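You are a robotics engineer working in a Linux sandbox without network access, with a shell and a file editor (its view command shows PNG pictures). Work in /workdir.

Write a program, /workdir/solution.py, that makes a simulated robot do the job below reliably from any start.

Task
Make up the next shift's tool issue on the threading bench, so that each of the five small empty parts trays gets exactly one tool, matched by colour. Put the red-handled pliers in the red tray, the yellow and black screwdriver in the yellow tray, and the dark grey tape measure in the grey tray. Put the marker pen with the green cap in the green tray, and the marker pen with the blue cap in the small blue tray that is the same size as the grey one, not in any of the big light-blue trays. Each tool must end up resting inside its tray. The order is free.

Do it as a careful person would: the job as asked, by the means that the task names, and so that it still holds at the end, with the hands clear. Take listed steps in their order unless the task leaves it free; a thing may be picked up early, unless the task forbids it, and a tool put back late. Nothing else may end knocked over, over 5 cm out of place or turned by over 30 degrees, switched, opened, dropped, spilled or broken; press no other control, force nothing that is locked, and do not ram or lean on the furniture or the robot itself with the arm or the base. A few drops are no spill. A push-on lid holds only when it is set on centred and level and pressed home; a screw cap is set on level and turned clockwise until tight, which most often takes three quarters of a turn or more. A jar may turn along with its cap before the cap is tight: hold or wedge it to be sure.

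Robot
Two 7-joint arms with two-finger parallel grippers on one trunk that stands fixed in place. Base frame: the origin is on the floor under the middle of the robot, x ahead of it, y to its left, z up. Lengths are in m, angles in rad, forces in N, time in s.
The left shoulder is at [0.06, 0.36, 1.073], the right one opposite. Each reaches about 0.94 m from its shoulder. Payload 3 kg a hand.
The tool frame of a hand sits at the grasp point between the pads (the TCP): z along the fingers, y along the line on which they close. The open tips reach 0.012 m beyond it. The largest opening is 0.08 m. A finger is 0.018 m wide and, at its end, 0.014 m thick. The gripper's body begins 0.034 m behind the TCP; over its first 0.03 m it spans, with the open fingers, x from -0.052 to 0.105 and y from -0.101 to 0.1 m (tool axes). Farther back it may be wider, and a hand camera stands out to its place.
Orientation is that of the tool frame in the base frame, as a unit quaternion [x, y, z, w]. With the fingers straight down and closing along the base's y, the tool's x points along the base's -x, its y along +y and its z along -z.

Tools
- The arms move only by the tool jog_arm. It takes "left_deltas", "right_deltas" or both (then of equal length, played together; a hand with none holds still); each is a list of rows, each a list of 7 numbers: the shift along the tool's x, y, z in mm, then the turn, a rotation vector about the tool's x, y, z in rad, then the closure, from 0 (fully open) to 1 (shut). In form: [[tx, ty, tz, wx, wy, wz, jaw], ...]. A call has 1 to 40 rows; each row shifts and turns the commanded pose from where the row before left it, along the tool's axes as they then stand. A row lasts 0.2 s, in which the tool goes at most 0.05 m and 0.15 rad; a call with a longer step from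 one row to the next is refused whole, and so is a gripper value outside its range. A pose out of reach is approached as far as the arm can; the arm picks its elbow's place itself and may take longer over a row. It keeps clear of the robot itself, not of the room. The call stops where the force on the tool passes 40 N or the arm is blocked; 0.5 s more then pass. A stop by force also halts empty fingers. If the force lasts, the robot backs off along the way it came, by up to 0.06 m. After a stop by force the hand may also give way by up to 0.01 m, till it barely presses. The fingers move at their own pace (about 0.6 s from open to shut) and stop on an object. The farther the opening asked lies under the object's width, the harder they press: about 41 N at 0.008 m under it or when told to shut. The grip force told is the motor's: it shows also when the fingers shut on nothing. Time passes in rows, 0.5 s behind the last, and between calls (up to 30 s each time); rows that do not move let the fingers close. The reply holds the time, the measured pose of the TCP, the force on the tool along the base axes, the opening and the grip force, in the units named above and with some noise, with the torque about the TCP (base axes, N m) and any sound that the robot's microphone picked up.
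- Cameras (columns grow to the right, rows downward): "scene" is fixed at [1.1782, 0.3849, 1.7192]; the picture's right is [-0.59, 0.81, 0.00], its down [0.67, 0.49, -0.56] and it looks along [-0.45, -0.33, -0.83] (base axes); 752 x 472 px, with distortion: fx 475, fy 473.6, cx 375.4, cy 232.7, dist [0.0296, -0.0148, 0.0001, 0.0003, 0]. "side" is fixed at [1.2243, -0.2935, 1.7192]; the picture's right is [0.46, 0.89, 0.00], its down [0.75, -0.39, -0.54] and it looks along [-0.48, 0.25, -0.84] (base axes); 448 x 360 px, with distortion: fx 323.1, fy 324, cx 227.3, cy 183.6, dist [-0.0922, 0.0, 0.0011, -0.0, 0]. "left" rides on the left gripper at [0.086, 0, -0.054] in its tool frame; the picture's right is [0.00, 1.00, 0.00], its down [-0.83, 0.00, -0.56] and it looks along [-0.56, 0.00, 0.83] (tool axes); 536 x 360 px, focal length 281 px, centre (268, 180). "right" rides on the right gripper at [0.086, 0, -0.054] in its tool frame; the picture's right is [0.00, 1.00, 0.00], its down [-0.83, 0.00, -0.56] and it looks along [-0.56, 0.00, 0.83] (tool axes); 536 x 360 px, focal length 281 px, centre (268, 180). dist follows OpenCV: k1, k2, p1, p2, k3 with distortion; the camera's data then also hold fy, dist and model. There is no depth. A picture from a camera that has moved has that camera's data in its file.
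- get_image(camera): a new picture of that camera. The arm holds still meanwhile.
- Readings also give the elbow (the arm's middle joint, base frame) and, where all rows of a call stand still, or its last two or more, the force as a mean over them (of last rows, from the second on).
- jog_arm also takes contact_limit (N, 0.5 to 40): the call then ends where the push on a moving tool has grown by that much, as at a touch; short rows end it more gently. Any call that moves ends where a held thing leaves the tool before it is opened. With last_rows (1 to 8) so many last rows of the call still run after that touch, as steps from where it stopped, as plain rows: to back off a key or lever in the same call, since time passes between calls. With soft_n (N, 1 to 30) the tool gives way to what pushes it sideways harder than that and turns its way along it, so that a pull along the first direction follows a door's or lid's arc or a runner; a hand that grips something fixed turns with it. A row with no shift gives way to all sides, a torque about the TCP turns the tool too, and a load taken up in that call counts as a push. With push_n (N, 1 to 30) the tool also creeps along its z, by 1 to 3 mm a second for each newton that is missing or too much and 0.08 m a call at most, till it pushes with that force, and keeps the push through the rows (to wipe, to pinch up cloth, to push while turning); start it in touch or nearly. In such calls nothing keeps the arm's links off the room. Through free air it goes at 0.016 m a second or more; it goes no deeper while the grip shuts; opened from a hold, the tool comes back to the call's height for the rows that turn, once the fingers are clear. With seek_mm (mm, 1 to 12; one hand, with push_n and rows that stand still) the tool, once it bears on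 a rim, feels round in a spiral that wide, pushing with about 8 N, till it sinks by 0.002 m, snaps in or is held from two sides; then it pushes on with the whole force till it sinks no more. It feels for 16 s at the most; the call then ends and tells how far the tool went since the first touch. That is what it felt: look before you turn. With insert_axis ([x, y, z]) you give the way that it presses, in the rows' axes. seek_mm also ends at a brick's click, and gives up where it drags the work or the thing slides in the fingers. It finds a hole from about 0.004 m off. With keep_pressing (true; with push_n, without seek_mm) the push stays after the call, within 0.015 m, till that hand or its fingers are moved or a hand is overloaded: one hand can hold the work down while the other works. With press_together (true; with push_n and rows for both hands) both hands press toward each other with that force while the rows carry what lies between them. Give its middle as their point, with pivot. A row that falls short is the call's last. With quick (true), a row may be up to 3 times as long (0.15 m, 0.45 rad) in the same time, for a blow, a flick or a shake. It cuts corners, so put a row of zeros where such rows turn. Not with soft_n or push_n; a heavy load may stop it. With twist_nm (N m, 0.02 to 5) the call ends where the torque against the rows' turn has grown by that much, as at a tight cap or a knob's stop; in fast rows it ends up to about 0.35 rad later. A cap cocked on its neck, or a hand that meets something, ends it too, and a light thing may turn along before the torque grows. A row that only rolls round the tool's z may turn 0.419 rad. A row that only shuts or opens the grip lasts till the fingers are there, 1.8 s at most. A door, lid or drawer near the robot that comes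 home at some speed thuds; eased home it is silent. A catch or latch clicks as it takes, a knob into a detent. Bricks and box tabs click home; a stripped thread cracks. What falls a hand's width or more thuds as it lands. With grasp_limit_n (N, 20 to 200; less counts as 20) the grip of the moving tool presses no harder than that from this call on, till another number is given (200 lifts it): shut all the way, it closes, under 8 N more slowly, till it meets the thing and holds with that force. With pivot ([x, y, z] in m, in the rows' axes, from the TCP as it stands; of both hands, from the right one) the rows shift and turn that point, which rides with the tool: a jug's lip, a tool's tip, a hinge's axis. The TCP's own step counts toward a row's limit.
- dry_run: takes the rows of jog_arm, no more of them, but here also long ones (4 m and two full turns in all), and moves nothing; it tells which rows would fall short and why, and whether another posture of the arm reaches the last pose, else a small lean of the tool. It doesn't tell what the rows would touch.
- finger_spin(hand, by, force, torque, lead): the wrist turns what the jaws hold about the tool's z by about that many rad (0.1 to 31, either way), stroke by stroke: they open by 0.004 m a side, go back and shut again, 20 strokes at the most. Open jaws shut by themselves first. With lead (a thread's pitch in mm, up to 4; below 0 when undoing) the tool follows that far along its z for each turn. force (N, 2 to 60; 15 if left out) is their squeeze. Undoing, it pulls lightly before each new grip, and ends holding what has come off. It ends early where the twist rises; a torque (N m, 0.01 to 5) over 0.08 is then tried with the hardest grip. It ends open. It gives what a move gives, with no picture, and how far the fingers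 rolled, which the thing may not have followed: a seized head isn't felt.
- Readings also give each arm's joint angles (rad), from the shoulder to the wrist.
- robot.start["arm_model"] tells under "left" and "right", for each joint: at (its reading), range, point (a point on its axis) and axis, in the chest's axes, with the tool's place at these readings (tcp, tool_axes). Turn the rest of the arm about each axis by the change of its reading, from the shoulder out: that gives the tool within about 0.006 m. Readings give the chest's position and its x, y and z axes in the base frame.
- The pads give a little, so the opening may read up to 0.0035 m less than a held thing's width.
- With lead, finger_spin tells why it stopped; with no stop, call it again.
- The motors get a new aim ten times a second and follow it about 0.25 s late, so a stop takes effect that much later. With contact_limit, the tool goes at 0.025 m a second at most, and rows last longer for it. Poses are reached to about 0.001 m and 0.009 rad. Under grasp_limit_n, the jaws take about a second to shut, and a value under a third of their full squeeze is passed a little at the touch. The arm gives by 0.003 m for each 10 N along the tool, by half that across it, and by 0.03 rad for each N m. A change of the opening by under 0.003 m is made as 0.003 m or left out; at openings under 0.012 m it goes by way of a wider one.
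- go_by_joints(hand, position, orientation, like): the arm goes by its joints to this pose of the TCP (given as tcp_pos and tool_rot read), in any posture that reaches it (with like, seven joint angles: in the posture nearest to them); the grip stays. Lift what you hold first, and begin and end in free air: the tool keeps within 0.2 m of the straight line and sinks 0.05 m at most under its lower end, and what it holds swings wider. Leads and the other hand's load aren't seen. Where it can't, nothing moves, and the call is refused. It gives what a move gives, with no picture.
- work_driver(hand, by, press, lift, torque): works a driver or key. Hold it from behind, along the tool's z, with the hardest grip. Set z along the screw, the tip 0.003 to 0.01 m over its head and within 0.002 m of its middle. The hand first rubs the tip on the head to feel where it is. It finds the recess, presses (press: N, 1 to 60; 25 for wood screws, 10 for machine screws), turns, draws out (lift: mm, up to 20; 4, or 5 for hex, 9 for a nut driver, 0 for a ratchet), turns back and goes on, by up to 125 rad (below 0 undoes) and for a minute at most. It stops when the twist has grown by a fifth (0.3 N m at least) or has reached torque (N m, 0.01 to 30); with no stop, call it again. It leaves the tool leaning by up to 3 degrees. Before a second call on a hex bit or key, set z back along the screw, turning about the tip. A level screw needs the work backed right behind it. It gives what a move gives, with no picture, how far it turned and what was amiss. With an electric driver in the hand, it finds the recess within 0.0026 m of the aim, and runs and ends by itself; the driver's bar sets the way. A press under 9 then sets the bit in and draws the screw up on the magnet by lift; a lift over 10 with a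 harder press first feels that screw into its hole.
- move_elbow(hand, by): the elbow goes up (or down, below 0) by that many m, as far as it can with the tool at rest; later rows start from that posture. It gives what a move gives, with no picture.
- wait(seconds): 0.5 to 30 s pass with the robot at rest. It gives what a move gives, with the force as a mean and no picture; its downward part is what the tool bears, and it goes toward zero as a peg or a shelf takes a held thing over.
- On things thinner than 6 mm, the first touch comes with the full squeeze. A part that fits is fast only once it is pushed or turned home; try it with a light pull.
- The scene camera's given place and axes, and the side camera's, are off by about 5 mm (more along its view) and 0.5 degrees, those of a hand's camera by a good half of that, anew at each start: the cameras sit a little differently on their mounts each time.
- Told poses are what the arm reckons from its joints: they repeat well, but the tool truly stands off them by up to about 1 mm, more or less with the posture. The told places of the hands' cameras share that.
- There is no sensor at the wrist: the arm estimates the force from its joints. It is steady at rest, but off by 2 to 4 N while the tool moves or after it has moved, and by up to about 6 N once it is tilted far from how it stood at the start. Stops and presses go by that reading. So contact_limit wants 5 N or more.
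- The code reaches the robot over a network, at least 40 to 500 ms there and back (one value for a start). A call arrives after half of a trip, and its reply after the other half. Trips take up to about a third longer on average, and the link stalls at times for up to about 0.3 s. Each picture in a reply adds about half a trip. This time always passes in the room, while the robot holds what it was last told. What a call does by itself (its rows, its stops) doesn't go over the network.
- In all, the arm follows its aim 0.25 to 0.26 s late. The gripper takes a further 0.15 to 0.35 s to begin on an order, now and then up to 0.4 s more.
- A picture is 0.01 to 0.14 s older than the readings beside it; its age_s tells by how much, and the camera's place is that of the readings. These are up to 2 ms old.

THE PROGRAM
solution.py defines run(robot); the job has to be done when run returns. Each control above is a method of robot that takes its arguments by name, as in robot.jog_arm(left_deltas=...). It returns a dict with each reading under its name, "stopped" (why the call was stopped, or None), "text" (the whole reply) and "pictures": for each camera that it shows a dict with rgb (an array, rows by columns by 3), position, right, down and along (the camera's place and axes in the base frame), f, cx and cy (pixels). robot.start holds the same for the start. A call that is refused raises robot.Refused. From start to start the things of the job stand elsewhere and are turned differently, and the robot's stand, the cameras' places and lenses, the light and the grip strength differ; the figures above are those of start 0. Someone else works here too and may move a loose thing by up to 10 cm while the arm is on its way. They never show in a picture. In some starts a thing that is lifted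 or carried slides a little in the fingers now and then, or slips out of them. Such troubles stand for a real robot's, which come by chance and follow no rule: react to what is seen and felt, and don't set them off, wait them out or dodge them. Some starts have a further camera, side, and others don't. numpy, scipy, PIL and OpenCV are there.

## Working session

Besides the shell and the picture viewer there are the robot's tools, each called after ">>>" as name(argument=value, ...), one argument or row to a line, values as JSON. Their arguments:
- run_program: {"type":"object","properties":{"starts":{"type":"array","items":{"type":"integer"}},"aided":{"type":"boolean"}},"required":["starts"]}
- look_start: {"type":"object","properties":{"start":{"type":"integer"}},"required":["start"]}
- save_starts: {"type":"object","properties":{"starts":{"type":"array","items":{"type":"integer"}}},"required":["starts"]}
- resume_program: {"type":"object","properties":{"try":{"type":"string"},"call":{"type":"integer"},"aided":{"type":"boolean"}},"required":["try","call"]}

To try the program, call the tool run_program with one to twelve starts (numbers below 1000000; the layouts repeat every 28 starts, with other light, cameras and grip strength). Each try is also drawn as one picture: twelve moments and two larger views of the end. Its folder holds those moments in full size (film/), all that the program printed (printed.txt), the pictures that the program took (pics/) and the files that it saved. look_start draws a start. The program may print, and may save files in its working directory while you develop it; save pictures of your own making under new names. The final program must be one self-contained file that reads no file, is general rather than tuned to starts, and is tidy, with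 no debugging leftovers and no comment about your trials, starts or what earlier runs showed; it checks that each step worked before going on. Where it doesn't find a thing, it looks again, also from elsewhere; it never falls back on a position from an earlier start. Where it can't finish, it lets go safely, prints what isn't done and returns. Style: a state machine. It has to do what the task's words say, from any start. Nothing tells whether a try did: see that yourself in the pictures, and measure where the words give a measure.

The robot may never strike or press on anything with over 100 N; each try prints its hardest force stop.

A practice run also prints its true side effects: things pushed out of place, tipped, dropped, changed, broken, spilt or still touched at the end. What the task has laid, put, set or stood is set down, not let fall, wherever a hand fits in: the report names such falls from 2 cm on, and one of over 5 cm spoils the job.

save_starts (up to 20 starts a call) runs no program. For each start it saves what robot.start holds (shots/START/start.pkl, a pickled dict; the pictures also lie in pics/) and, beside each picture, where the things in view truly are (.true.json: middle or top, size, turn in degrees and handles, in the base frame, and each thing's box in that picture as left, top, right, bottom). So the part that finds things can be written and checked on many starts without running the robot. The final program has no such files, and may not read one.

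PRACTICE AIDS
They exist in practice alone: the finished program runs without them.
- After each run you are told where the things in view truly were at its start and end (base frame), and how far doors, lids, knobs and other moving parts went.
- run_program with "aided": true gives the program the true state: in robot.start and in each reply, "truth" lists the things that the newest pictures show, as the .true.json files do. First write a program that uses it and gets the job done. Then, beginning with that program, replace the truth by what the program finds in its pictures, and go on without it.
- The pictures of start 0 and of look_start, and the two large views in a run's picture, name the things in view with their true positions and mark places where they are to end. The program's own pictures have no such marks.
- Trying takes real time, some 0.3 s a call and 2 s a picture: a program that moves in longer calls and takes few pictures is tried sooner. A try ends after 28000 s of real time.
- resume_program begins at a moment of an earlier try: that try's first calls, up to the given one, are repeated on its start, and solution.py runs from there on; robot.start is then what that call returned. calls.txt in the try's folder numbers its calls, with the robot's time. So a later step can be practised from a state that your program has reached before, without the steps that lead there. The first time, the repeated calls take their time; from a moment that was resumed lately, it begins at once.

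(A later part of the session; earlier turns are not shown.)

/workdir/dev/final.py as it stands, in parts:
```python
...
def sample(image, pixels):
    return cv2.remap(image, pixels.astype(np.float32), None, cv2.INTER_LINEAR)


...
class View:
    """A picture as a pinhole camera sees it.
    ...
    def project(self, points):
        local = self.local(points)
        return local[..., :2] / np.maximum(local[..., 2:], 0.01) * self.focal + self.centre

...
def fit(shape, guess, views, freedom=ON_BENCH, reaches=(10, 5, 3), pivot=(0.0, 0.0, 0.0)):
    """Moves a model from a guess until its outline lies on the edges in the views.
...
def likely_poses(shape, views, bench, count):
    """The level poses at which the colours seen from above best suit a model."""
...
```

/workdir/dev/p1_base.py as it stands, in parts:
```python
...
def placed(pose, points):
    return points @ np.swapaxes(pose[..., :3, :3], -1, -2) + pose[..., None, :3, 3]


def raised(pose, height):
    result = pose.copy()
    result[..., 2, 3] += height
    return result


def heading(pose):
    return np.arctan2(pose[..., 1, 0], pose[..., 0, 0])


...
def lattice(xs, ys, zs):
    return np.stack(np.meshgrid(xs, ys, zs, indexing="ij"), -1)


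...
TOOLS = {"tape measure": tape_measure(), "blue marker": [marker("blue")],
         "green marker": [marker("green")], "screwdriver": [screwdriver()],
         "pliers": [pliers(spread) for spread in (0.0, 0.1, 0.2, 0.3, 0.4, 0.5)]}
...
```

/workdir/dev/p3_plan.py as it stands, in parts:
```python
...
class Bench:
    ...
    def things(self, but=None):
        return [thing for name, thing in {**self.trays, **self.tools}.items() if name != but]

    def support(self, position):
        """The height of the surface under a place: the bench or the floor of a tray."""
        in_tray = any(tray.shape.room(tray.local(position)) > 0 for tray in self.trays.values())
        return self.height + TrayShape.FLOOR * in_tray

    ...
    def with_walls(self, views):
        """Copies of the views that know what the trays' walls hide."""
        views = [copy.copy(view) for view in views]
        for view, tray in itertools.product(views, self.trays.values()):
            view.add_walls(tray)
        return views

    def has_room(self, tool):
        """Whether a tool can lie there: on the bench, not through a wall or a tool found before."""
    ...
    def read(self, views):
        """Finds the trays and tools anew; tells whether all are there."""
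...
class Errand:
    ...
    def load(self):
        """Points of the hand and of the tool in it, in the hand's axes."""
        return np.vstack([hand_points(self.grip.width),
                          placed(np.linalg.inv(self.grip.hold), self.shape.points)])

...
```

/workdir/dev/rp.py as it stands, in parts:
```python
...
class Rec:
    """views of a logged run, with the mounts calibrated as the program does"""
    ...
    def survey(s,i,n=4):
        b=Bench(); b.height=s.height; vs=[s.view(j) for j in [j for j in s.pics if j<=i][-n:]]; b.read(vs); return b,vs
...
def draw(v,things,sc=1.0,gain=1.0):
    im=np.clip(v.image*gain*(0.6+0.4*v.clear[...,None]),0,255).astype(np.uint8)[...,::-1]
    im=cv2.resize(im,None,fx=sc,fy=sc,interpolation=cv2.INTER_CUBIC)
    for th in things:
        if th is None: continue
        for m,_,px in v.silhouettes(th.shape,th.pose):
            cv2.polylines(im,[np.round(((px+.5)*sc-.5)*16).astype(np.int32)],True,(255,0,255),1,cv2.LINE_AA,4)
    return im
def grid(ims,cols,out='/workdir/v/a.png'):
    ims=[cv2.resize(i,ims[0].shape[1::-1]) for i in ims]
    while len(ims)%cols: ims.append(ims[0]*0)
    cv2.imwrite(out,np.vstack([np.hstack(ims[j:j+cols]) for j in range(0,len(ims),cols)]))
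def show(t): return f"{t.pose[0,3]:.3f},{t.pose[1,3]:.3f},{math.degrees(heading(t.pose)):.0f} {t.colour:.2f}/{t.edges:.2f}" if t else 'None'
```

```bash
cd /workdir && cut -c1-120 runs/023_start377/trace.txt | head -12; grep -o 'sc [0-9].*' runs/023_start377/trace.txt | head -8; cd dev && python - <<'E'
exec(open('/workdir/dev/rp.py').read())
R=Rec('023_start377')
b,vs=R.survey(135,4)
ims=[draw(v,b.things()) for v in vs]
grid(ims,2)
for n,t in b.tools.items(): print(n,show(t))
E
```

```text
[12 12s] CALIBRATE>SURVEY z0.7496 ends -0.572 0.680
[18 19s] SURVEY>CHOOSE re 0.836,-0.375,96 0.66/1.00 | ye 0.910,-0.147,49 0.75/0.95 | gr 0.880,0.051,0 0.84/0.97 | gr 0.8
[18 19s] CHOOSE>APPROACH tape measure left cost 0.4 spot None at 0.002 lean 9/9 open 0.071
[20 32s] APPROACH>GRASP 0.668,0.238,154 0.67/0.96 d [-0.   1.3  4.5]
[25 40s] GRASP>LIFT gap 0.0321 F 30.1 off [-0.5  0.5  0.8] bias [-2.9 -3.9  2.4] moved 1
[26 43s] LIFT>CARRY 
[27 46s] CARRY>ALIGN gap 0.0321
[28 46s] ALIGN>LOWER hold [-0.9 -0.1 -2.1  0.5  0.6 -0.5] tray 0.881,0.210,-0 0.61/0.96 d [ 1.4 -0.3] fall -0
[31 55s] LOWER>RELEASE off [-0.  -0.5  1. ] 
[33 58s] RELEASE>SURVEY 
[39 66s] SURVEY>CHOOSE re 0.835,-0.375,97 0.51/1.00 | ye 0.910,-0.146,49 0.69/0.95 | gr 0.880,0.051,0 0.82/0.95 | gr 0.8
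[39 66s] CHOOSE>APPROACH blue marker left cost 1.8 spot None at 0.006 lean 6/1 open 0.043
sc 0.681,-0.060,118 0.54/0.98 | ta 0.669,0.239,149 0.54/0.97 q 0.18 0.07
sc 0.664,0.686,-92 0.48/0.95 q -0.03 0.00
sc 0.672,0.687,-81 0.43/0.94 q -0.44 -0.04
sc 0.673,0.687,-81 0.40/0.94 q -0.42 -0.09
sc 0.665,0.685,-92 0.48/0.94 q -0.40 -0.33
sc 0.673,0.683,-80 0.45/0.97 q -0.15 -0.32
sc 0.673,0.683,-80 0.46/0.95 q -0.16 -0.09
sc 0.665,0.685,-92 0.52/0.94 q -0.39 -0.14
blue marker 0.768,0.387,147 0.66/0.99
pliers 0.838,-0.377,-84 0.64/0.99
green marker 0.874,0.072,0 0.61/1.00
tape measure 0.845,0.220,1 0.55/0.99
```

View /workdir/v/a.png

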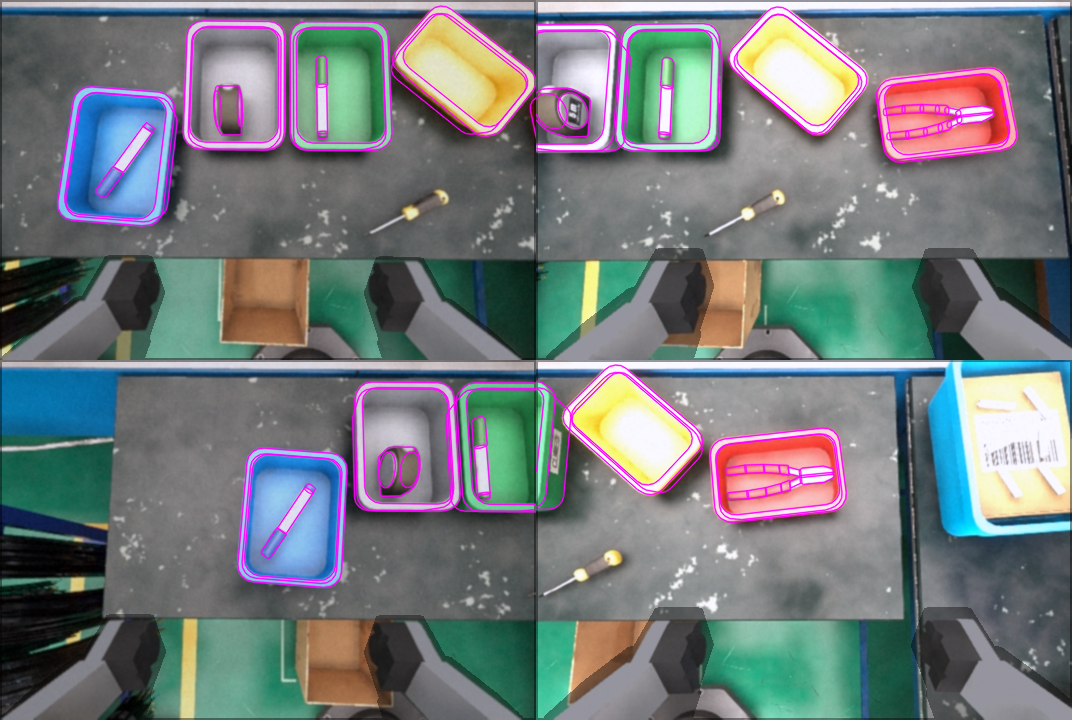

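```bash
cd /workdir/dev && python - <<'E'
exec(open('/workdir/dev/rp.py').read())
R=Rec('023_start377')
b,vs=R.survey(135,4); b.ends=(-.572,.68); vs=b.with_walls(vs)
sh=TOOLS['screwdriver'][0]
for p in likely_poses(sh,vs,b.height,14):
    t=fit(sh,raised(p,b.support(p[:3,3])-b.height),vs); print(p[:2,3],round(math.degrees(heading(p))),show(t),b.has_room(t))
print([ (v.gains, np.median(v.image)) for v in vs])
R=Rec('023_start311')
b,vs=R.survey(378,6)
ims=[draw(v,b.things()) for v in vs[-6:]]
grid(ims,2)
for n,t in b.tools.items(): print(n,show(t))
print([ (v.gains, np.median(v.image)) for v in vs])
E
cut -c1-360 ../runs/023_start311/trace.txt | sed -n 1,75p | sed 's/re 0.88.*bl 0.93[^|]*|//' | cut -c1-220
```

```text
[0.665 0.724] 90 0.671,0.722,84 0.37/0.75 True
[0.671 0.655] -84 0.675,0.657,-80 0.29/0.48 True
[0.671 0.718] -12 0.674,0.718,-5 0.41/0.81 False
[0.671 0.721] 36 0.673,0.721,31 0.37/0.78 False
[ 0.683 -0.059] 114 0.681,-0.060,118 0.47/0.99 True
[0.659 0.718] -168 0.661,0.717,-170 0.36/0.72 False
[0.659 0.718] 162 0.664,0.717,154 0.30/0.88 False
[ 0.71 -0.11] 96 0.709,-0.108,109 0.37/0.55 True
[ 0.716 -0.122] -60 0.713,-0.123,-64 0.45/0.66 True
[ 0.71  -0.122] -96 0.708,-0.122,-92 0.43/0.40 True
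[ 0.716 -0.119] -24 0.717,-0.118,-35 0.43/0.44 True
[ 0.707 -0.11 ] 126 0.705,-0.110,123 0.37/0.55 True
[0.611 0.544] 36 0.610,0.547,34 0.34/0.54 True
[ 0.935 -0.059] -6 0.944,-0.062,-9 0.19/0.52 False
[(array([0.98  , 0.9754, 1.0505], dtype=float32), np.float32(105.254105)), (array([0.9816, 0.9803, 1.0425], dtype=float32), np.float32(129.78609)), (array([0.98  , 0.9754, 1.0505], dtype=float32), np.float32(106.778404)), (array([0.9816, 0.9803, 1.0425], dtype=float32), np.float32(144.58592))]
blue marker 0.940,0.342,52 0.63/0.98
pliers 0.879,-0.308,-179 0.62/0.99
green marker 0.878,0.004,171 0.59/0.95
tape measure 0.846,0.166,173 0.49/0.96
[(array([1.1469, 0.9802, 0.9023], dtype=float32), np.float32(70.82072)), (array([1.1314, 0.974 , 0.9175], dtype=float32), np.float32(124.10893)), (array([1.1469, 0.9802, 0.9023], dtype=float32), np.float32(66.001656)), (array([1.1314, 0.974 , 0.9175], dtype=float32), np.float32(120.254105)), (array([1.1469, 0.9802, 0.9023], dtype=float32), np.float32(72.43582)), (array([1.1314, 0.974 , 0.9175], dtype=float32), np.float32(115.05199))]
[12 12s] CALIBRATE>SURVEY z0.7499 ends -0.620 0.630
[18 19s] SURVEY>CHOOSE re 0.879,-0.310,-0 0.70/1.00 | ye 0.880,-0.160,-0 0.80/0.96 | gr 0.880,-0.000,-0 0.77/0.94 | gr 0.880,0.160,0 0.68/0.98 | bl 0.931,0.359,78 0.72/0.97 | bl 0.719,0.277,-104 0.84/0.99 | gr 0.709,0.11
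[18 19s] CHOOSE>APPROACH tape measure left cost 0.7 spot None at -0.003 lean 13/13 open 0.077
[20 34s] APPROACH>SURVEY 0.634,0.220,-64 0.58/0.94 d [ 0.  0. -0.]
[26 41s] SURVEY>CHOOSE re 0.879,-0.310,-0 0.68/0.99 | ye 0.880,-0.160,-0 0.82/0.96 | gr 0.880,-0.000,-0 0.77/0.93 | gr 0.880,0.159,0 0.61/0.99 | bl 0.931,0.358,78 0.73/0.97 | bl 0.719,0.277,-104 0.82/1.00 | gr 0.709,0.11
[26 41s] CHOOSE>APPROACH blue marker left cost 8.9 spot None at -0.056 lean 19/18 open 0.043
[28 55s] APPROACH>GRASP 0.720,0.278,-104 0.85/1.00 d [-1.5  0.3 -0.1]
[33 66s] GRASP>LIFT gap 0.0156 F 40.8 off [ 0.4 -0.3  0.8] bias [-6.5  1.   0.2] moved 1
[34 69s] LIFT>CARRY 
[35 76s] CARRY>ALIGN gap 0.0156
[36 76s] ALIGN>LOWER hold [-1.3 -1.6  0.  -0.6 -0.1 -0.2] tray 0.932,0.358,77 0.91/1.00 d [ 1.1 -0.7] fall 12
[39 85s] LOWER>RELEASE off [-0.3 -0.6  0.4] 
[41 88s] RELEASE>SURVEY 
[48 100s] SURVEY>CHOOSE re 0.879,-0.310,-0 0.69/0.99 | ye 0.880,-0.160,-0 0.82/0.96 | gr 0.880,-0.000,-0 0.77/0.93 | gr 0.880,0.160,0 0.59/0.99 | bl 0.931,0.358,78 0.70/0.96 | gr 0.709,0.114,80 0.78/1.00 | pl 0.807,-0.45
[48 100s] CHOOSE>APPROACH pliers right cost 5.7 spot None at 0.013 lean 15/12 open 0.074
[50 119s] APPROACH>GRASP 0.808,-0.452,-153 0.66/0.98 d [-0.3 -0.1 -0.1]
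[55 130s] GRASP>LIFT gap 0.0471 F 41.1 off [-0.3 -0.7 -0.4] bias [-3.9 -1.  -0.2] moved 0
[56 133s] LIFT>CARRY 
[57 136s] CARRY>ALIGN gap 0.0471
[58 136s] ALIGN>LOWER hold [-1.3  0.3 -0.3 -0.5  0.2 -0.1] tray 0.882,-0.310,-0 0.92/1.00 d [ 2.5 -0.1] fall 6
[61 145s] LOWER>RELEASE off [-0.4  0.  -0.1] 
[63 148s] RELEASE>SURVEY 
[69 157s] SURVEY>CHOOSE  gr 0.709,0.114,80 0.79/1.00 | bl* 0.939,0.343,52 0.64/0.99 | sc 0.756,0.041,-91 0.60/0.99 | pl* 0.877,-0.309,-180 0.63/0.94 | ta2 0.633,0.220,-63 0.58/0.93 q -0.33 -0.47
[69 157s] CHOOSE>APPROACH tape measure left cost 0.7 spot None at -0.002 lean 12/12 open 0.072
[71 192s] APPROACH>SURVEY 0.633,0.220,-63 0.58/0.93 d [0. 0. 0.]
[78 202s] SURVEY>CHOOSE  gr 0.709,0.114,80 0.76/1.00 | bl* 0.939,0.343,52 0.60/0.99 | sc 0.756,0.041,-91 0.59/0.99 | pl* 0.878,-0.309,-180 0.63/0.95 | ta2 0.634,0.220,-63 0.59/0.93 q -0.07 -0.43
[78 202s] CHOOSE>APPROACH tape measure left cost 0.7 spot None at -0.003 lean 13/13 open 0.071
[80 236s] APPROACH>SURVEY 0.634,0.220,-63 0.59/0.93 d [-0. -0.  0.]
[86 243s] SURVEY>CHOOSE  gr 0.709,0.114,80 0.79/1.00 | bl* 0.939,0.343,52 0.64/1.00 | sc 0.756,0.041,-91 0.62/1.00 | pl* 0.877,-0.309,-180 0.63/0.94 | ta 0.633,0.221,117 0.56/0.97 q -0.30 -0.43
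[86 243s] CHOOSE>APPROACH tape measure left cost 0.6 spot None at 0.002 lean 11/11 open 0.072
[88 278s] APPROACH>GRASP 0.633,0.222,119 0.60/0.89 d [ 1.3 -0.5  1.5]
[93 287s] GRASP>LIFT gap 0.0320 F 41.0 off [-0.6  0.6  0.3] bias [-4.9  1.9 -3.9] moved 0
[94 291s] LIFT>CARRY 
[95 293s] CARRY>ALIGN gap 0.0320
[96 293s] ALIGN>FIND_TRAY hold [ 0.4  1.1 -0.4  0.1  0.9  0.1] tray 0.880,0.159,0 0.66/0.98 d [0. 0.] fall -0
[100 293s] FIND_TRAY>CARRY 
[101 300s] CARRY>ALIGN gap 0.0320
[102 300s] ALIGN>FIND_TRAY hold [ 0.5 -0.7 -0.5 -0.5 -1.8  0.3] tray 0.717,0.047,35 0.70/0.87 d [0. 0.] fall -0
[106 300s] FIND_TRAY>CARRY 
[107 306s] CARRY>ALIGN gap 0.0320
[108 306s] ALIGN>FIND_TRAY hold [ 0.2  0.2 -0.7  0.5  1.7  0.1] tray 0.878,0.158,-0 0.69/1.00 d [0. 0.] fall -0
[112 306s] FIND_TRAY>CARRY 
[113 313s] CARRY>ALIGN gap 0.0320
[114 313s] ALIGN>FIND_TRAY hold [ 1.   0.4  0.7 -0.4 -2.9  1. ] tray 0.688,-0.013,33 0.67/0.80 d [0. 0.] fall 1
[118 313s] FIND_TRAY>CARRY 
[119 319s] CARRY>ALIGN gap 0.0320
[120 319s] ALIGN>LOWER hold [-1.  -0.3 -0.9  0.2  3.2 -0.7] tray 0.880,0.159,0 0.38/0.99 d [1.9 0.5] fall 0
[123 328s] LOWER>RELEASE off [-0.3 -0.1 -1.4] 
[125 332s] RELEASE>SURVEY 
[145 382s] SURVEY>CHOOSE  gr 0.709,0.114,80 0.80/1.00 | bl* 0.939,0.343,52 0.63/0.98 | sc 0.755,0.041,-91 0.60/0.98 | pl* 0.878,-0.309,-179 0.61/0.96 | ta* 0.845,0.169,1 0.55/0.98 q -0.15 -0.09
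[145 382s] CHOOSE>APPROACH green marker left cost 11.6 spot None at -0.055 lean 16/16 open 0.037
[147 403s] APPROACH>GRASP 0.708,0.114,81 0.79/0.99 d [-0.   0.5  0.4]
[153 417s] GRASP>SURVEY gap 0.0369 F 0.0 off [ 0.3  1.2 88. ] bias [0. 0. 0.] moved 0
[171 461s] SURVEY>CHOOSE  gr 0.708,0.175,81 0.78/1.00 | bl* 0.939,0.343,52 0.63/0.99 | sc 0.756,0.041,-91 0.60/0.98 | pl* 0.878,-0.309,-179 0.62/0.95 | ta* 0.845,0.169,1 0.55/0.98 q -0.44 -0.30
[171 461s] CHOOSE>APPROACH green marker left cost 9.5 spot None at 0.057 lean 25/20 open 0.042
[173 494s] APPROACH>GRASP 0.709,0.176,81 0.88/1.00 d [1.1 0.  0.4]
[178 506s] GRASP>LIFT gap 0.0192 F 41.2 off [-0.1  0.6 -0.3] bias [-6.1 -0.9  0.6] moved 0
[179 509s] LIFT>CARRY 
[180 514s] CARRY>ALIGN gap 0.0192
[181 514s] ALIGN>LOWER hold [ 4.2  0.9  0.   0.4 -0.5 -0.1] tray 0.880,-0.001,0 0.96/0.94 d [ 0.2 -0.9] fall 7
[184 523s] LOWER>RELEASE off [-0.2  0.5 -0.3] 
[186 526s] RELEASE>SURVEY 
[207 581s] SURVEY>CHOOSE  bl* 0.939,0.343,52 0.63/0.98 | pl* 0.878,-0.309,-179 0.62/0.96 | sc 0.756,0.041,-91 0.59/0.99 | gr* 0.878,0.005,170 0.59/0.98 | ta 0.845,0.170,4 0.53/0.98 q -0.19 -0.10
[207 581s] CHOOSE>APPROACH screwdriver right cost 13.3 spot None at -0.056 lean 13/5 open 0.043
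[209 600s] APPROACH>GRASP 0.755,0.041,-91 0.64/0.97 d [-0.5 -0.7 -0.1]
[212 607s] GRASP>SURVEY gap 0.0429 F 0.0 off [-0.2 -0.6 87.7] bias [0. 0. 0.] moved 0
[230 632s] SURVEY>CHOOSE  bl* 0.939,0.343,52 0.63/0.98 | sc 0.756,0.041,-91 0.60/0.98 | pl* 0.878,-0.309,-179 0.62/0.96 | gr* 0.878,0.006,169 0.58/0.98 | ta 0.845,0.169,-180 0.53/0.98 q -0.41 -0.44
[230 632s] CHOOSE>APPROACH screwdriver right cost 18.7 spot None at 0.019 lean 19/14 open 0.012
[232 651s] APPROACH>GRASP 0.755,0.040,-91 0.66/0.98 d [ 0.7 -0.5 -0.7]
[237 662s] GRASP>LIFT gap 0.0000 F 31.2 off [-0.8 -0.5  1. ] bias [0. 0. 0.] moved 1
[238 665s] LIFT>CARRY 
[239 669s] CARRY>ALIGN gap 0.0000
[240 669s] ALIGN>LOWER hold [ 0. -0. -0. -0. -0.  0.] tray 0.880,-0.160,-0 0.93/0.99 d [-0.1 -0. ] fall 2
[243 678s] LOWER>RELEASE off [ 0.3 -0.5  0.4] 
[245 681s] RELEASE>SURVEY 
```

```bash
cd /workdir/dev; cut -c1-460 ../runs/023_start311/trace.txt | sed -n '76,200p' | sed 's/re 0.8[78].*bl 0.93[^|]*|//' | cut -c1-220; python - <<'E'
import pickle,numpy as np
log=pickle.load(open('/workdir/runs/023_start311/log.pkl','rb'))
for i in [*range(146,155),*range(208,214)]:
    n,k,r=log[i]
    h='left' if i<200 else 'right'
    print(i,n,{a:(len(b) if isinstance(b,list) else b) for a,b in k.items()}, r.get('clock'), r.get(h+'_tcp_pos'), r.get(h+'_wrist_force'), r.get('stopped'))
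E
```

```text
[252 692s] SURVEY>CHOOSE  bl* 0.939,0.343,52 0.64/0.99 | sc 0.756,0.041,-89 0.62/0.99 | pl* 0.878,-0.309,-179 0.63/0.97 | gr* 0.878,0.006,169 0.59/0.99 | ta* 0.845,0.169,-180 0.57/1.00 q -0.50 -0.38
[252 692s] CHOOSE>APPROACH screwdriver right cost 19.5 spot None at 0.018 lean 20/14 open 0.012
[254 705s] APPROACH>GRASP 0.755,0.040,-90 0.64/0.98 d [ 1.2 -1.1 -1.2]
[259 716s] GRASP>LIFT gap 0.0000 F 31.6 off [-0.3 -0.3  0.2] bias [0. 0. 0.] moved 0
[260 719s] LIFT>CARRY 
[261 722s] CARRY>ALIGN gap 0.0000
[262 722s] ALIGN>LOWER hold [-0.  0. -0. -0. -0.  0.] tray 0.880,-0.160,-0 0.92/0.97 d [0.  0.3] fall 3
[265 731s] LOWER>RELEASE off [-0.8  0.5 -0.6] 
[267 734s] RELEASE>SURVEY 
[274 745s] SURVEY>CHOOSE  bl* 0.940,0.343,52 0.63/0.99 | sc 0.756,0.041,-88 0.61/0.99 | pl* 0.877,-0.309,-179 0.63/0.96 | ta* 0.845,0.169,-180 0.57/1.00 | gr* 0.878,0.006,169 0.58/0.97 q -0.46 -0.30
[274 745s] CHOOSE>APPROACH screwdriver right cost 20.0 spot None at 0.019 lean 22/14 open 0.012
[276 779s] APPROACH>GRASP 0.755,0.040,-88 0.67/0.98 d [ 1.4 -1.2 -0.6]
[281 790s] GRASP>LIFT gap 0.0000 F 31.5 off [-0.6 -1.1  0.2] bias [0. 0. 0.] moved 0
[282 793s] LIFT>CARRY 
[283 797s] CARRY>ALIGN gap 0.0000
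[284 797s] ALIGN>LOWER hold [ 0.  0.  0. -0. -0. -0.] tray 0.880,-0.160,-0 0.94/0.99 d [-0.2  0.3] fall 2
[287 806s] LOWER>RELEASE off [ 0.1 -0.1 -0.9] 
[289 809s] RELEASE>SURVEY 
[309 862s] SURVEY>CHOOSE  bl* 0.939,0.343,52 0.63/0.98 | sc 0.756,0.041,-87 0.61/0.98 | pl* 0.878,-0.309,-179 0.62/0.96 | gr* 0.878,0.006,169 0.58/0.98 | ta* 0.845,0.170,1 0.55/0.99 q -0.06 -0.42
[309 862s] CHOOSE>APPROACH screwdriver right cost 20.1 spot None at 0.019 lean 21/15 open 0.012
[311 896s] APPROACH>GRASP 0.755,0.040,-88 0.67/0.97 d [ 0.5 -0.5 -1. ]
[316 908s] GRASP>LIFT gap 0.0000 F 31.7 off [ 0.4 -0.6  0.6] bias [0. 0. 0.] moved 1
[317 911s] LIFT>CARRY 
[318 915s] CARRY>ALIGN gap 0.0000
[319 915s] ALIGN>LOWER hold [-0.  0.  0. -0. -0. -0.] tray 0.880,-0.160,-0 0.92/0.99 d [0.1 0.1] fall 2
[322 924s] LOWER>RELEASE off [-0.4  0.9 -0.4] 
[324 928s] RELEASE>SURVEY 
[343 977s] SURVEY>CHOOSE  bl* 0.939,0.343,52 0.63/0.99 | pl* 0.878,-0.309,-179 0.62/0.97 | sc 0.756,0.041,-86 0.59/0.99 | gr* 0.878,0.006,169 0.58/0.98 | ta* 0.845,0.170,1 0.55/0.98 q -0.28 -0.45
[343 977s] CHOOSE>APPROACH screwdriver right cost 14.8 spot None at -0.038 lean 11/7 open 0.032
[345 997s] APPROACH>GRASP 0.756,0.041,-87 0.65/0.98 d [-0.5 -0.8 -0.7]
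[350 1009s] GRASP>LIFT gap 0.0226 F 40.6 off [-0.7  0.2  0.4] bias [-1.  -4.5  4.4] moved 0
[351 1012s] LIFT>CARRY 
[352 1016s] CARRY>ALIGN gap 0.0226
[353 1016s] ALIGN>LOWER hold [-0.9  0.2 -0.1  0.1 -0.1  0.1] tray 0.881,-0.160,-0 0.93/1.00 d [ 0.6 -0.1] fall 6
[356 1026s] LOWER>RELEASE off [ 0.2 -0.1 -0.2] 
[358 1029s] RELEASE>SURVEY 
[378 1080s] SURVEY>CHOOSE  bl* 0.939,0.343,52 0.62/0.98 | pl* 0.878,-0.309,-179 0.62/0.96 | gr* 0.878,0.005,171 0.58/0.98 | ta 0.846,0.170,3 0.53/0.97 | sc* 0.866,-0.170,-30 0.46/0.97 q -0.08 -0.17
[378 1080s] CHOOSE>FINISH 
[378 1080s] FINISH>DONE 
146 jog_arm {'left_deltas': 12} 402.8 [0.6805, 0.033, 0.8887] [2.5, -1.5, 0.8] None
147 get_image {'camera': 'left'} None None None None
148 jog_arm {'left_deltas': 2} 405.1 [0.6982, 0.059, 0.8574] [1.9, -0.6, 0.3] None
149 jog_arm {'left_deltas': 20, 'contact_limit': 6.0} 409.8 [0.6982, 0.0585, 0.7993] [0.2, -0.3, 2.0] None
150 jog_arm {'left_deltas': 10, 'contact_limit': 6.0} 412.6 [0.6986, 0.0603, 0.7692] [1.6, -0.6, 1.9] None
151 jog_arm {'left_deltas': 1} 413.9 [0.6986, 0.0602, 0.7692] [2.6, 0.3, 1.8] None
152 jog_arm {'left_deltas': 1} 415.2 [0.6986, 0.0602, 0.7693] [2.6, 0.4, 1.8] None
153 jog_arm {'left_deltas': 6} 417.3 [0.6985, 0.0612, 0.8575] [1.5, -0.4, 0.3] None
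154 jog_arm {'left_deltas': 12, 'right_deltas': 12} 420.5 [0.66, 0.1609, 1.1084] [0.2, -1.0, 0.2] None
208 jog_arm {'right_deltas': 14} 599.6 [0.7344, 0.0761, 0.8864] [2.4, 1.2, -0.8] None
209 get_image {'camera': 'right'} None None None None
210 jog_arm {'right_deltas': 1} 601.0 [0.7544, 0.0969, 0.8611] [2.0, -0.5, 0.4] None
211 jog_arm {'right_deltas': 21, 'contact_limit': 6.0} 605.7 [0.7546, 0.0967, 0.8088] [1.5, 0.0, 2.7] stopped in row 20 (right hand): the force on the tool changed by as much as was asked; the commanded pose now lies on the row's line, as far along as the tool got
212 jog_arm {'right_deltas': 4} 607.3 [0.754, 0.0964, 0.8588] [2.9, 0.4, 1.1] None
213 jog_arm {'left_deltas': 13, 'right_deltas': 13} 610.6 [0.6614, -0.1603, 1.1092] [1.9, 0.8, 2.1] None
```

View /workdir/v/a.png

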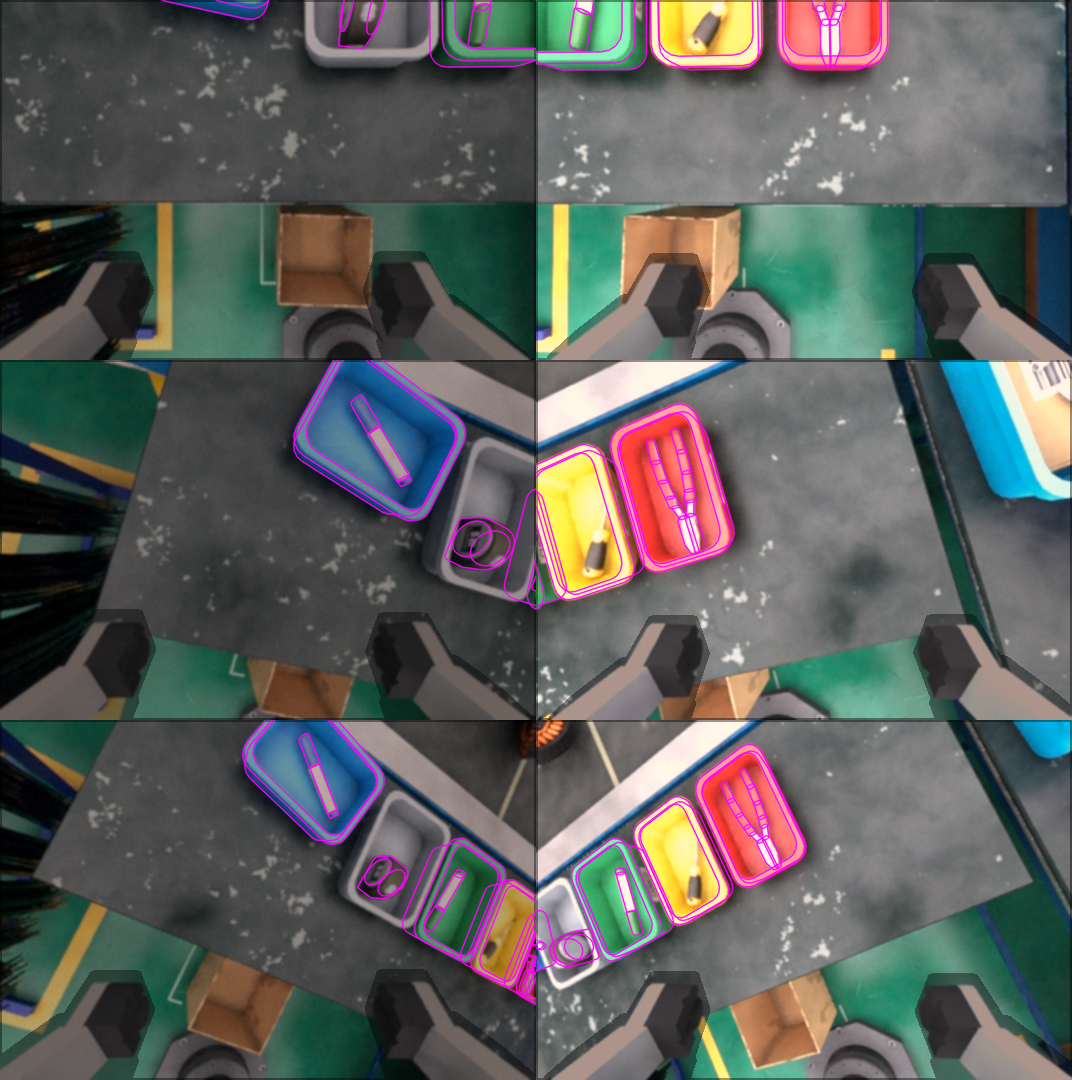

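```bash
cd /workdir; grep -l 'GRASP>LIFT gap 0.00' runs/*/trace.txt; grep -h -B3 -A8 'GRASP>LIFT gap 0.00' runs/01*/trace.txt | cut -c1-150 | head -40; cd dev; cat > d14.py <<'E'
exec(open('/workdir/dev/rp.py').read())
# bench and grey tray brightness in the overview picture of each hand
rows=[]
for d in sorted(glob.glob('/workdir/runs/0[12]*')):
    if not os.path.exists(d+'/states.pkl'): continue
    try:
        log=load(os.path.basename(d)); S=pickle.load(open(d+'/states.pkl','rb'))
    except Exception as e: continue
    s=next((s for s in S if s[1]=='SURVEY'),None)
    if not s or 'grey tray' not in s[4]: continue
    g=s[4]['grey tray'][0]; out=[]
    pics=[i for i,(n,k,r) in enumerate(log) if r and r.get('pictures') and i<=s[0]]
    for h in('left','right'):
        vs=[View(log[i][2]['pictures'][h],.75) for i in pics[1:] if h in log[i][2]['pictures']]
        b=[]
        for v in vs:
            spots=lattice(np.arange(0.63,1.0,0.01),np.arange(-0.55,0.55,0.01),[.75])[:,:,0]
            c=sample(v.image,v.project(spots)).reshape(-1,3); t=c.max(1); ok=(t>5)&(np.ptp(c,axis=1)<.25*t); b.append(np.median(c[ok].mean(1)))
        v=vs[-2]; c=sample(v.image,v.project(placed(g,lattice(np.linspace(-.05,.05,5),np.linspace(-.03,.03,5),[.004])[:,:,0]))).mean()
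        out.append(f"{np.round(b).astype(int)} grey {c:.0f} {c/b[-2]:.2f}")
    print(os.path.basename(d),*out)
E
python d14.py | tail -70
```

```text
runs/023_start311/trace.txt
013_start0 [80 72 92 95 90 96] grey 192 2.12 [ 90  78  90 102 101  97] grey 210 2.08
013_start13 [ 87  81  97 102  97 108] grey 221 2.29 [ 84  87  99  93 103  93] grey 218 2.12
013_start15 [ 75  81 103 111 105 106] grey 194 1.84 [ 72  86  82 108  95 108] grey 194 2.06
013_start18 [73 87 96 81 88 87] grey 189 2.16 [60 61 67 77 68 72] grey 157 2.33
013_start22 [81 74 85 95 87 92] grey 189 2.18 [72 63 80 76 88 80] grey 184 2.10
013_start3 [ 91  89  97 103  97 105] grey 201 2.08 [83 76 86 94 95 99] grey 199 2.09
013_start5 [68 71 78 73 78 72] grey 170 2.17 [63 61 75 79 81 84] grey 175 2.16
013_start9 [ 76  72  87  85  88 100] grey 190 2.17 [75 75 97 92 91 88] grey 192 2.11
014_start100 [92 70 74 85 81 80] grey 179 2.22 [84 74 82 78 80 87] grey 173 2.16
014_start101 [ 88  93 103 104 102 112] grey 199 1.96 [103  98 117 109 110 105] grey 237 2.15
014_start102 [ 80  82  97  97  92 104] grey 197 2.14 [73 78 93 92 88 96] grey 191 2.16
014_start103 [83 82 96 97 88 93] grey 175 2.00 [ 85  83  90  92  99 101] grey 198 1.99
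014_start104 [99 86 90 87 93 88] grey 204 2.19 [90 81 87 96 83 80] grey 183 2.20
014_start105 [ 99  91 118 118 113 122] grey 211 1.86 [ 94  74 102 103 108 104] grey 210 1.95
014_start106 [76 70 78 81 77 88] grey 174 2.25 [80 70 86 86 90 84] grey 193 2.15
014_start107 [ 98  94  96 104  89 102] grey 189 2.13 [ 99  90 103 105  98  92] grey 208 2.13
014_start108 [ 83  88 100 108 107 119] grey 202 1.89 [ 97  91 117 112 114 112] grey 210 1.85
014_start109 [83 71 86 91 89 99] grey 182 2.06 [81 74 80 87 84 87] grey 171 2.04
014_start115 [ 72  77  82 103  95  97] grey 197 2.08 [ 74  79  97 107 107  97] grey 212 1.98
014_start5 [68 70 78 73 78 72] grey 168 2.15 [63 61 75 80 81 84] grey 174 2.15
015_start101 [ 88  93 103 104 101 112] grey 200 1.97 [103  99 117 109 110 108] grey 237 2.16
015_start108 [ 83  88 100 107 106 119] grey 202 1.90 [ 97  90 118 113 114 111] grey 212 1.86
015_start110 [ 98  92  96 103 111 112] grey 220 1.98 [ 90  82  91 105 102 108] grey 206 2.03
015_start111 [ 94  99  97 114 103 112] grey 232 2.26 [88 74 96 89 98 92] grey 210 2.14
015_start112 [ 79  89  91 100  88  96] grey 182 2.06 [70 68 76 87 87 86] grey 179 2.05
015_start113 [100 101 103 104 100 106] grey 207 2.07 [ 96  84 102 109 106 110] grey 219 2.06
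015_start114 [116 105 111 112 113 103] grey 230 2.03 [105 112  99 100  97  91] grey 205 2.13
015_start116 [102 100  97 104  99  95] grey 215 2.18 [88 86 93 95 98 96] grey 207 2.10
015_start117 [93 71 89 89 85 85] grey 184 2.17 [92 81 86 86 90 80] grey 196 2.17
015_start118 [ 89  93 103 100  98 106] grey 207 2.10 [ 80  90 106  94  94  94] grey 199 2.11
015_start5 [68 70 78 73 78 72] grey 169 2.15 [63 62 75 79 81 84] grey 173 2.13
015_start9 [ 76  72  87  85  94 100] grey 206 2.18 [75 75 97 92 97 88] grey 205 2.10
016_start119 [83 88 88 84 89 87] grey 196 2.19 [83 88 89 89 90 92] grey 192 2.13
016_start120 [100  90 121 147 124 131] grey 235 1.89 [ 86  84 112 116 119 116] grey 215 1.81
016_start121 [86 84 89 99 94 97] grey 203 2.16 [ 98  86 105  95 100  99] grey 205 2.05
016_start122 [ 83  81 101 103  99 100] grey 218 2.20 [73 64 81 90 81 88] grey 170 2.12
016_start123 [ 83  92 106 113 107 122] grey 219 2.05 [110 107 122 135 141 142] grey 251 1.78
016_start124 [ 86  87 102 104  99 114] grey 206 2.08 [ 92  76  94 102  94 100] grey 190 2.02
016_start125 [ 89  96 104 107  93 100] grey 198 2.12 [ 92  90 100 116 101 107] grey 229 2.27
016_start126 [103  93 102  99 106 104] grey 218 2.05 [85 77 95 99 95 99] grey 195 2.04
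016_start127 [70 75 79 88 80 91] grey 179 2.24 [ 73  77  89  91  91 101] grey 190 2.10
016_start128 [79 85 90 94 93 99] grey 185 1.98 [66 78 77 90 84 88] grey 184 2.20
017_start129 [115  93 104 104 117 107] grey 250 2.14 [103  70  82  96  81  88] grey 176 2.19
017_start130 [ 99  96  97 111 108  98] grey 232 2.15 [108  97 104  95  91  96] grey 198 2.17
017_start131 [63 70 81 94 85 77] grey 163 1.93 [65 65 73 82 77 78] grey 166 2.15
017_start132 [ 91 103 116 118 113 120] grey 237 2.09 [ 92  95 109 125 129 113] grey 244 1.89
017_start133 [ 86  94 106 107  99 108 106 104 110 109] grey 215 1.95 [219 218 253 251 247 252 250 254 232 243] grey 0 0.00
017_start134 [80 82 91 92 96 91] grey 194 2.03 [75 72 81 84 90 88] grey 191 2.13
023_start108 [ 83  88 100 107 106 118] grey 202 1.90 [ 97  91 118 113 114 111] grey 210 1.84
023_start133 [ 86 100 106 107 100 108 110 108] grey 209 1.90 [218 218 253 251] grey 0 0.00
023_start310 [113 104 104 113 100 112] grey 209 2.08 [88 74 88 85 85 85] grey 182 2.14
023_start311 [55 67 71 72 73 77] grey 155 2.12 [109 100 116 122 125 119] grey 244 1.95
023_start352 [82 78 84 83 83 94] grey 181 2.19 [61 61 72 70 71 78] grey 157 2.21
023_start377 [101  83  91 108 108 111] grey 226 2.10 [109 120 148 139 124 134] grey 238 1.91
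```

```bash
cd /workdir; cut -c1-400 runs/023_start133/trace.txt | sed -n '28,200p' | sed -E 's/(ye|gr|bl) 0\.[89][^|]*\| //g' | cut -c1-200; echo; cut -c1-400 runs/023_start108/trace.txt | sed -n '36,200p' | sed -E 's/(ye|gr|bl|..\*) 0\.[89][^|]*\| //g' | cut -c1-160
```

```text
[88 168s] CHOOSE>APPROACH screwdriver right cost 2.1 spot None at -0.051 lean 13/12 open 0.049
[90 181s] APPROACH>GRASP 0.641,-0.279,74 0.00/0.00 d [-0.  0. -0.]
[95 191s] GRASP>LIFT gap 0.0221 F 31.3 off [ 0.5 -0.3 -0.3] bias [0. 0. 0.] moved 0
[96 194s] LIFT>CARRY 
[97 198s] CARRY>ALIGN gap 0.0221
[98 198s] ALIGN>FIND_TRAY hold [0. 0. 0. 0. 0. 0.] tray 0.882,-0.159,0 0.96/0.98 d [0. 0.] fall 2
[102 198s] FIND_TRAY>LOWER 
[105 208s] LOWER>RELEASE off [-0.1 -1.6  0.1] 
[107 211s] RELEASE>SURVEY 
[116 229s] SURVEY>CHOOSE re 0.827,-0.341,161 0.85/1.00 | gr 0.752,-0.113,84 0.87/1.00 | bl* 0.900,0.412,22 0.66/1.00 | pl 0.711,-0.548,83 0.61/1.00 | sc* 0.881,-0.146,16 0.60/0.99 | ta* 0.837,0.239,-1
[116 229s] CHOOSE>APPROACH pliers right cost 5.5 spot None at 0.011 lean 4/1 open 0.075
[118 244s] APPROACH>GRASP 0.711,-0.548,83 0.00/0.00 d [0. 0. 0.]
[123 254s] GRASP>LIFT gap 0.0473 F 31.3 off [ 0.2 -0.8  0.1] bias [0. 0. 0.] moved 0
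[124 257s] LIFT>CARRY 
[125 261s] CARRY>ALIGN gap 0.0471
[126 261s] ALIGN>FIND_TRAY hold [ 0.  0.  0. -0. -0. -0.] tray 0.827,-0.341,161 0.85/1.00 d [0. 0.] fall 5
[130 261s] FIND_TRAY>CARRY 
[131 264s] CARRY>ALIGN gap 0.0471
[132 264s] ALIGN>FIND_TRAY hold [ 0.  0.  0. -0. -0. -0.] tray 0.820,-0.328,156 0.86/1.00 d [0. 0.] fall 5
[136 264s] FIND_TRAY>LOWER 
[139 273s] LOWER>RELEASE off [-0.3  0.  11.7] touch
[141 276s] RELEASE>SURVEY 
[150 292s] SURVEY>CHOOSE re 0.827,-0.341,161 0.80/1.00 | gr 0.752,-0.113,84 0.88/1.00 | bl* 0.899,0.411,22 0.66/0.99 | pl8 0.822,-0.327,155 0.61/0.98 | sc* 0.880,-0.146,15 0.60/0.98 | ta* 0.838,0.239,
[150 292s] CHOOSE>APPROACH green marker right cost 10.0 spot None at 0.038 lean 15/19 open 0.036
[152 324s] APPROACH>GRASP 0.752,-0.113,84 0.00/0.00 d [0. 0. 0.]
[157 334s] GRASP>LIFT gap 0.0192 F 30.9 off [-0.5  0.8  0.7] bias [0. 0. 0.] moved 1
[158 336s] LIFT>CARRY 
[159 340s] CARRY>ALIGN gap 0.0192
[160 340s] ALIGN>FIND_TRAY hold [0. 0. 0. 0. 0. 0.] tray 0.836,0.069,175 0.87/0.99 d [0. 0.] fall 11
[164 340s] FIND_TRAY>LOWER 
[167 351s] LOWER>RELEASE off [-0.1  0.3  0.3] 
[169 354s] RELEASE>SURVEY 
[178 370s] SURVEY>CHOOSE re 0.827,-0.341,161 0.81/1.00 | gr* 0.823,0.072,-158 0.67/1.00 | bl* 0.900,0.411,22 0.67/1.00 | sc* 0.881,-0.146,15 0.61/0.99 | pl 0.822,-0.328,154 0.61/0.98 | ta* 0.837,0.239
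[178 370s] CHOOSE>APPROACH pliers right cost 19.9 spot None at 0.050 lean 7/8 open 0.037
[180 403s] APPROACH>GRASP 0.822,-0.328,154 0.00/0.00 d [ 0. -0. -0.]
[185 411s] GRASP>LIFT gap 0.0229 F 30.9 off [-0.2 -0.7  0.3] bias [0. 0. 0.] moved 0
STOP 186 stopped in row 8 (right hand): the held thing left the tool; the commanded pose is now the measured one
[186 413s] LIFT>RELEASE 
[187 414s] RELEASE>SURVEY 
[196 431s] SURVEY>CHOOSE re 0.827,-0.341,161 0.82/0.99 | gr* 0.823,0.072,-158 0.67/1.00 | bl* 0.900,0.411,22 0.66/1.00 | sc* 0.880,-0.146,15 0.61/0.98 | ta* 0.837,0.239,-160 0.58/1.00 | pl 0.792,-0.31
[196 431s] CHOOSE>APPROACH pliers right cost 18.1 spot None at 0.053 lean 1/20 open 0.052
[198 461s] APPROACH>GRASP 0.792,-0.315,152 0.00/0.00 d [ 0.  0. -0.]
[204 471s] GRASP>SURVEY gap 0.0516 F 0.0 off [ 0.   0.9 40.5] bias [0. 0. 0.] moved 0
[227 528s] SURVEY>CHOOSE re 0.827,-0.341,161 0.83/0.99 | gr* 0.823,0.072,-158 0.67/0.99 | bl* 0.900,0.411,22 0.66/1.00 | ta* 0.837,0.239,-160 0.59/0.99 | sc* 0.880,-0.146,16 0.59/0.96 q -0.36 -1.24
[227 528s] CHOOSE>FINISH 
[227 528s] FINISH>DONE 

[95 211s] LOWER>RELEASE off [ 0.5  0.7 -0.4] 
[97 215s] RELEASE>SURVEY 
[103 224s] SURVEY>CHOOSE re 0.938,-0.390,96 0.82/1.00 | pl 0.746,-0.370,-123 0.66/1.00 | ta* 0.844,0.169,8 0.57/0.99 q -0.37 -0.34
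[103 224s] CHOOSE>APPROACH pliers right cost 24.7 spot None at 0.016 lean 28/25 open 0.074
[105 237s] APPROACH>GRASP 0.745,-0.370,-124 0.67/0.99 d [ 0.4  0.2 -0.3]
[110 248s] GRASP>LIFT gap 0.0461 F 29.4 off [-0.4 -0.2  0.2] bias [-4.7 -0.2 -0.6] moved 0
STOP 111 stopped in row 7 (right hand): the held thing left the tool; the commanded pose is now the measured one
[111 251s] LIFT>RELEASE 
[113 254s] RELEASE>SURVEY 
[120 265s] SURVEY>CHOOSE re 0.938,-0.390,96 0.82/1.00 | pl 0.743,-0.381,-127 0.65/1.00 | sc* 0.853,-0.169,-21 0.55/0.98 q -0.36 -0.39
[120 265s] CHOOSE>APPROACH pliers right cost 25.0 spot None at 0.016 lean 30/25 open 0.068
[122 276s] APPROACH>GRASP 0.743,-0.381,-127 0.67/0.99 d [ 0.2  0.6 -0.2]
[127 288s] GRASP>LIFT gap 0.0461 F 30.0 off [-0.2 -0.5 -0.5] bias [-5.5 -0.3 -0.5] moved 0
STOP 128 stopped in row 7 (right hand): the held thing left the tool; the commanded pose is now the measured one
[128 291s] LIFT>RELEASE 
[130 294s] RELEASE>SURVEY 
[137 304s] SURVEY>CHOOSE re 0.938,-0.390,96 0.81/1.00 | pl 0.741,-0.391,-129 0.66/1.00 | ta* 0.844,0.169,8 0.56/0.99 q -0.35 -0.39
[137 304s] CHOOSE>APPROACH pliers right cost 26.2 spot None at 0.014 lean 22/29 open 0.074
[139 315s] APPROACH>GRASP 0.742,-0.392,-129 0.66/0.98 d [-0.3  0.7 -0.3]
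[144 327s] GRASP>LIFT gap 0.0461 F 30.0 off [-0.4 -0.4  0.3] bias [-3.5 -0.5 -0.4] moved 0
STOP 145 stopped in row 8 (right hand): the held thing left the tool; the commanded pose is now the measured one
[145 329s] LIFT>RELEASE 
[147 332s] RELEASE>SURVEY 
[154 343s] SURVEY>CHOOSE re 0.938,-0.390,96 0.81/1.00 | pl 0.734,-0.404,-119 0.65/1.00 | sc* 0.853,-0.169,-21 0.56/0.98 q -0.34 -0.33
[154 343s] CHOOSE>APPROACH pliers right cost 25.7 spot None at 0.016 lean 30/27 open 0.071
[156 354s] APPROACH>GRASP 0.734,-0.404,-119 0.67/0.98 d [ 0.4  0.5 -0.3]
[161 365s] GRASP>LIFT gap 0.0459 F 30.2 off [ 0.2  0.1 -0.4] bias [-5.1 -0.6 -0.5] moved 0
STOP 162 stopped in row 7 (right hand): the held thing left the tool; the commanded pose is now the measured one
[162 368s] LIFT>RELEASE 
[164 371s] RELEASE>SURVEY 
[171 381s] SURVEY>CHOOSE re 0.938,-0.390,96 0.81/1.00 | pl 0.731,-0.415,-121 0.65/1.00 | ta* 0.844,0.169,8 0.57/0.99 q -0.33 -0.34
[171 381s] CHOOSE>APPROACH pliers right cost 25.4 spot None at 0.016 lean 28/25 open 0.075
[173 392s] APPROACH>GRASP 0.731,-0.416,-122 0.67/0.98 d [ 0.6  0.4 -0.4]
[178 404s] GRASP>LIFT gap 0.0455 F 29.8 off [-0.1 -0.6  0.1] bias [-5.8 -0.4 -0.6] moved 0
STOP 179 stopped in row 6 (right hand): the held thing left the tool; the commanded pose is now the measured one
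[179 406s] LIFT>CARRY 
[180 413s] CARRY>RELEASE gap 0.0000
[181 414s] RELEASE>SURVEY 
[188 428s] SURVEY>CHOOSE re 0.938,-0.390,96 0.81/1.00 | pl 0.728,-0.422,-123 0.65/1.00 | sc* 0.853,-0.169,-21 0.58/0.99 q -0.33 -0.60
[188 428s] CHOOSE>APPROACH pliers right cost 25.7 spot None at -0.002 lean 21/32 open 0.077
[190 440s] APPROACH>GRASP 0.728,-0.423,-123 0.67/0.99 d [ 0.3  0.4 -0.2]
[195 451s] GRASP>LIFT gap 0.0484 F 29.7 off [-0.1  0.6 -0.4] bias [-0.5 -0.2  2.5] moved 0
[196 454s] LIFT>CARRY 
[197 459s] CARRY>ALIGN gap 0.0484
[198 459s] ALIGN>LOWER hold [ 0.5 -0.2 -0.1 -0.2  0.8 -0. ] tray 0.938,-0.390,96 0.93/0.99 d [0.4 0.4] fall 26
[201 467s] LOWER>RELEASE off [0.1 0.6 0. ] 
[203 471s] RELEASE>SURVEY 
[210 480s] SURVEY>CHOOSE re 0.939,-0.389,96 0.78/1.00 | ta* 0.844,0.169,8 0.57/0.99 q -0.32 -0.38
[210 480s] CHOOSE>FINISH 
[210 480s] FINISH>DONE 
```

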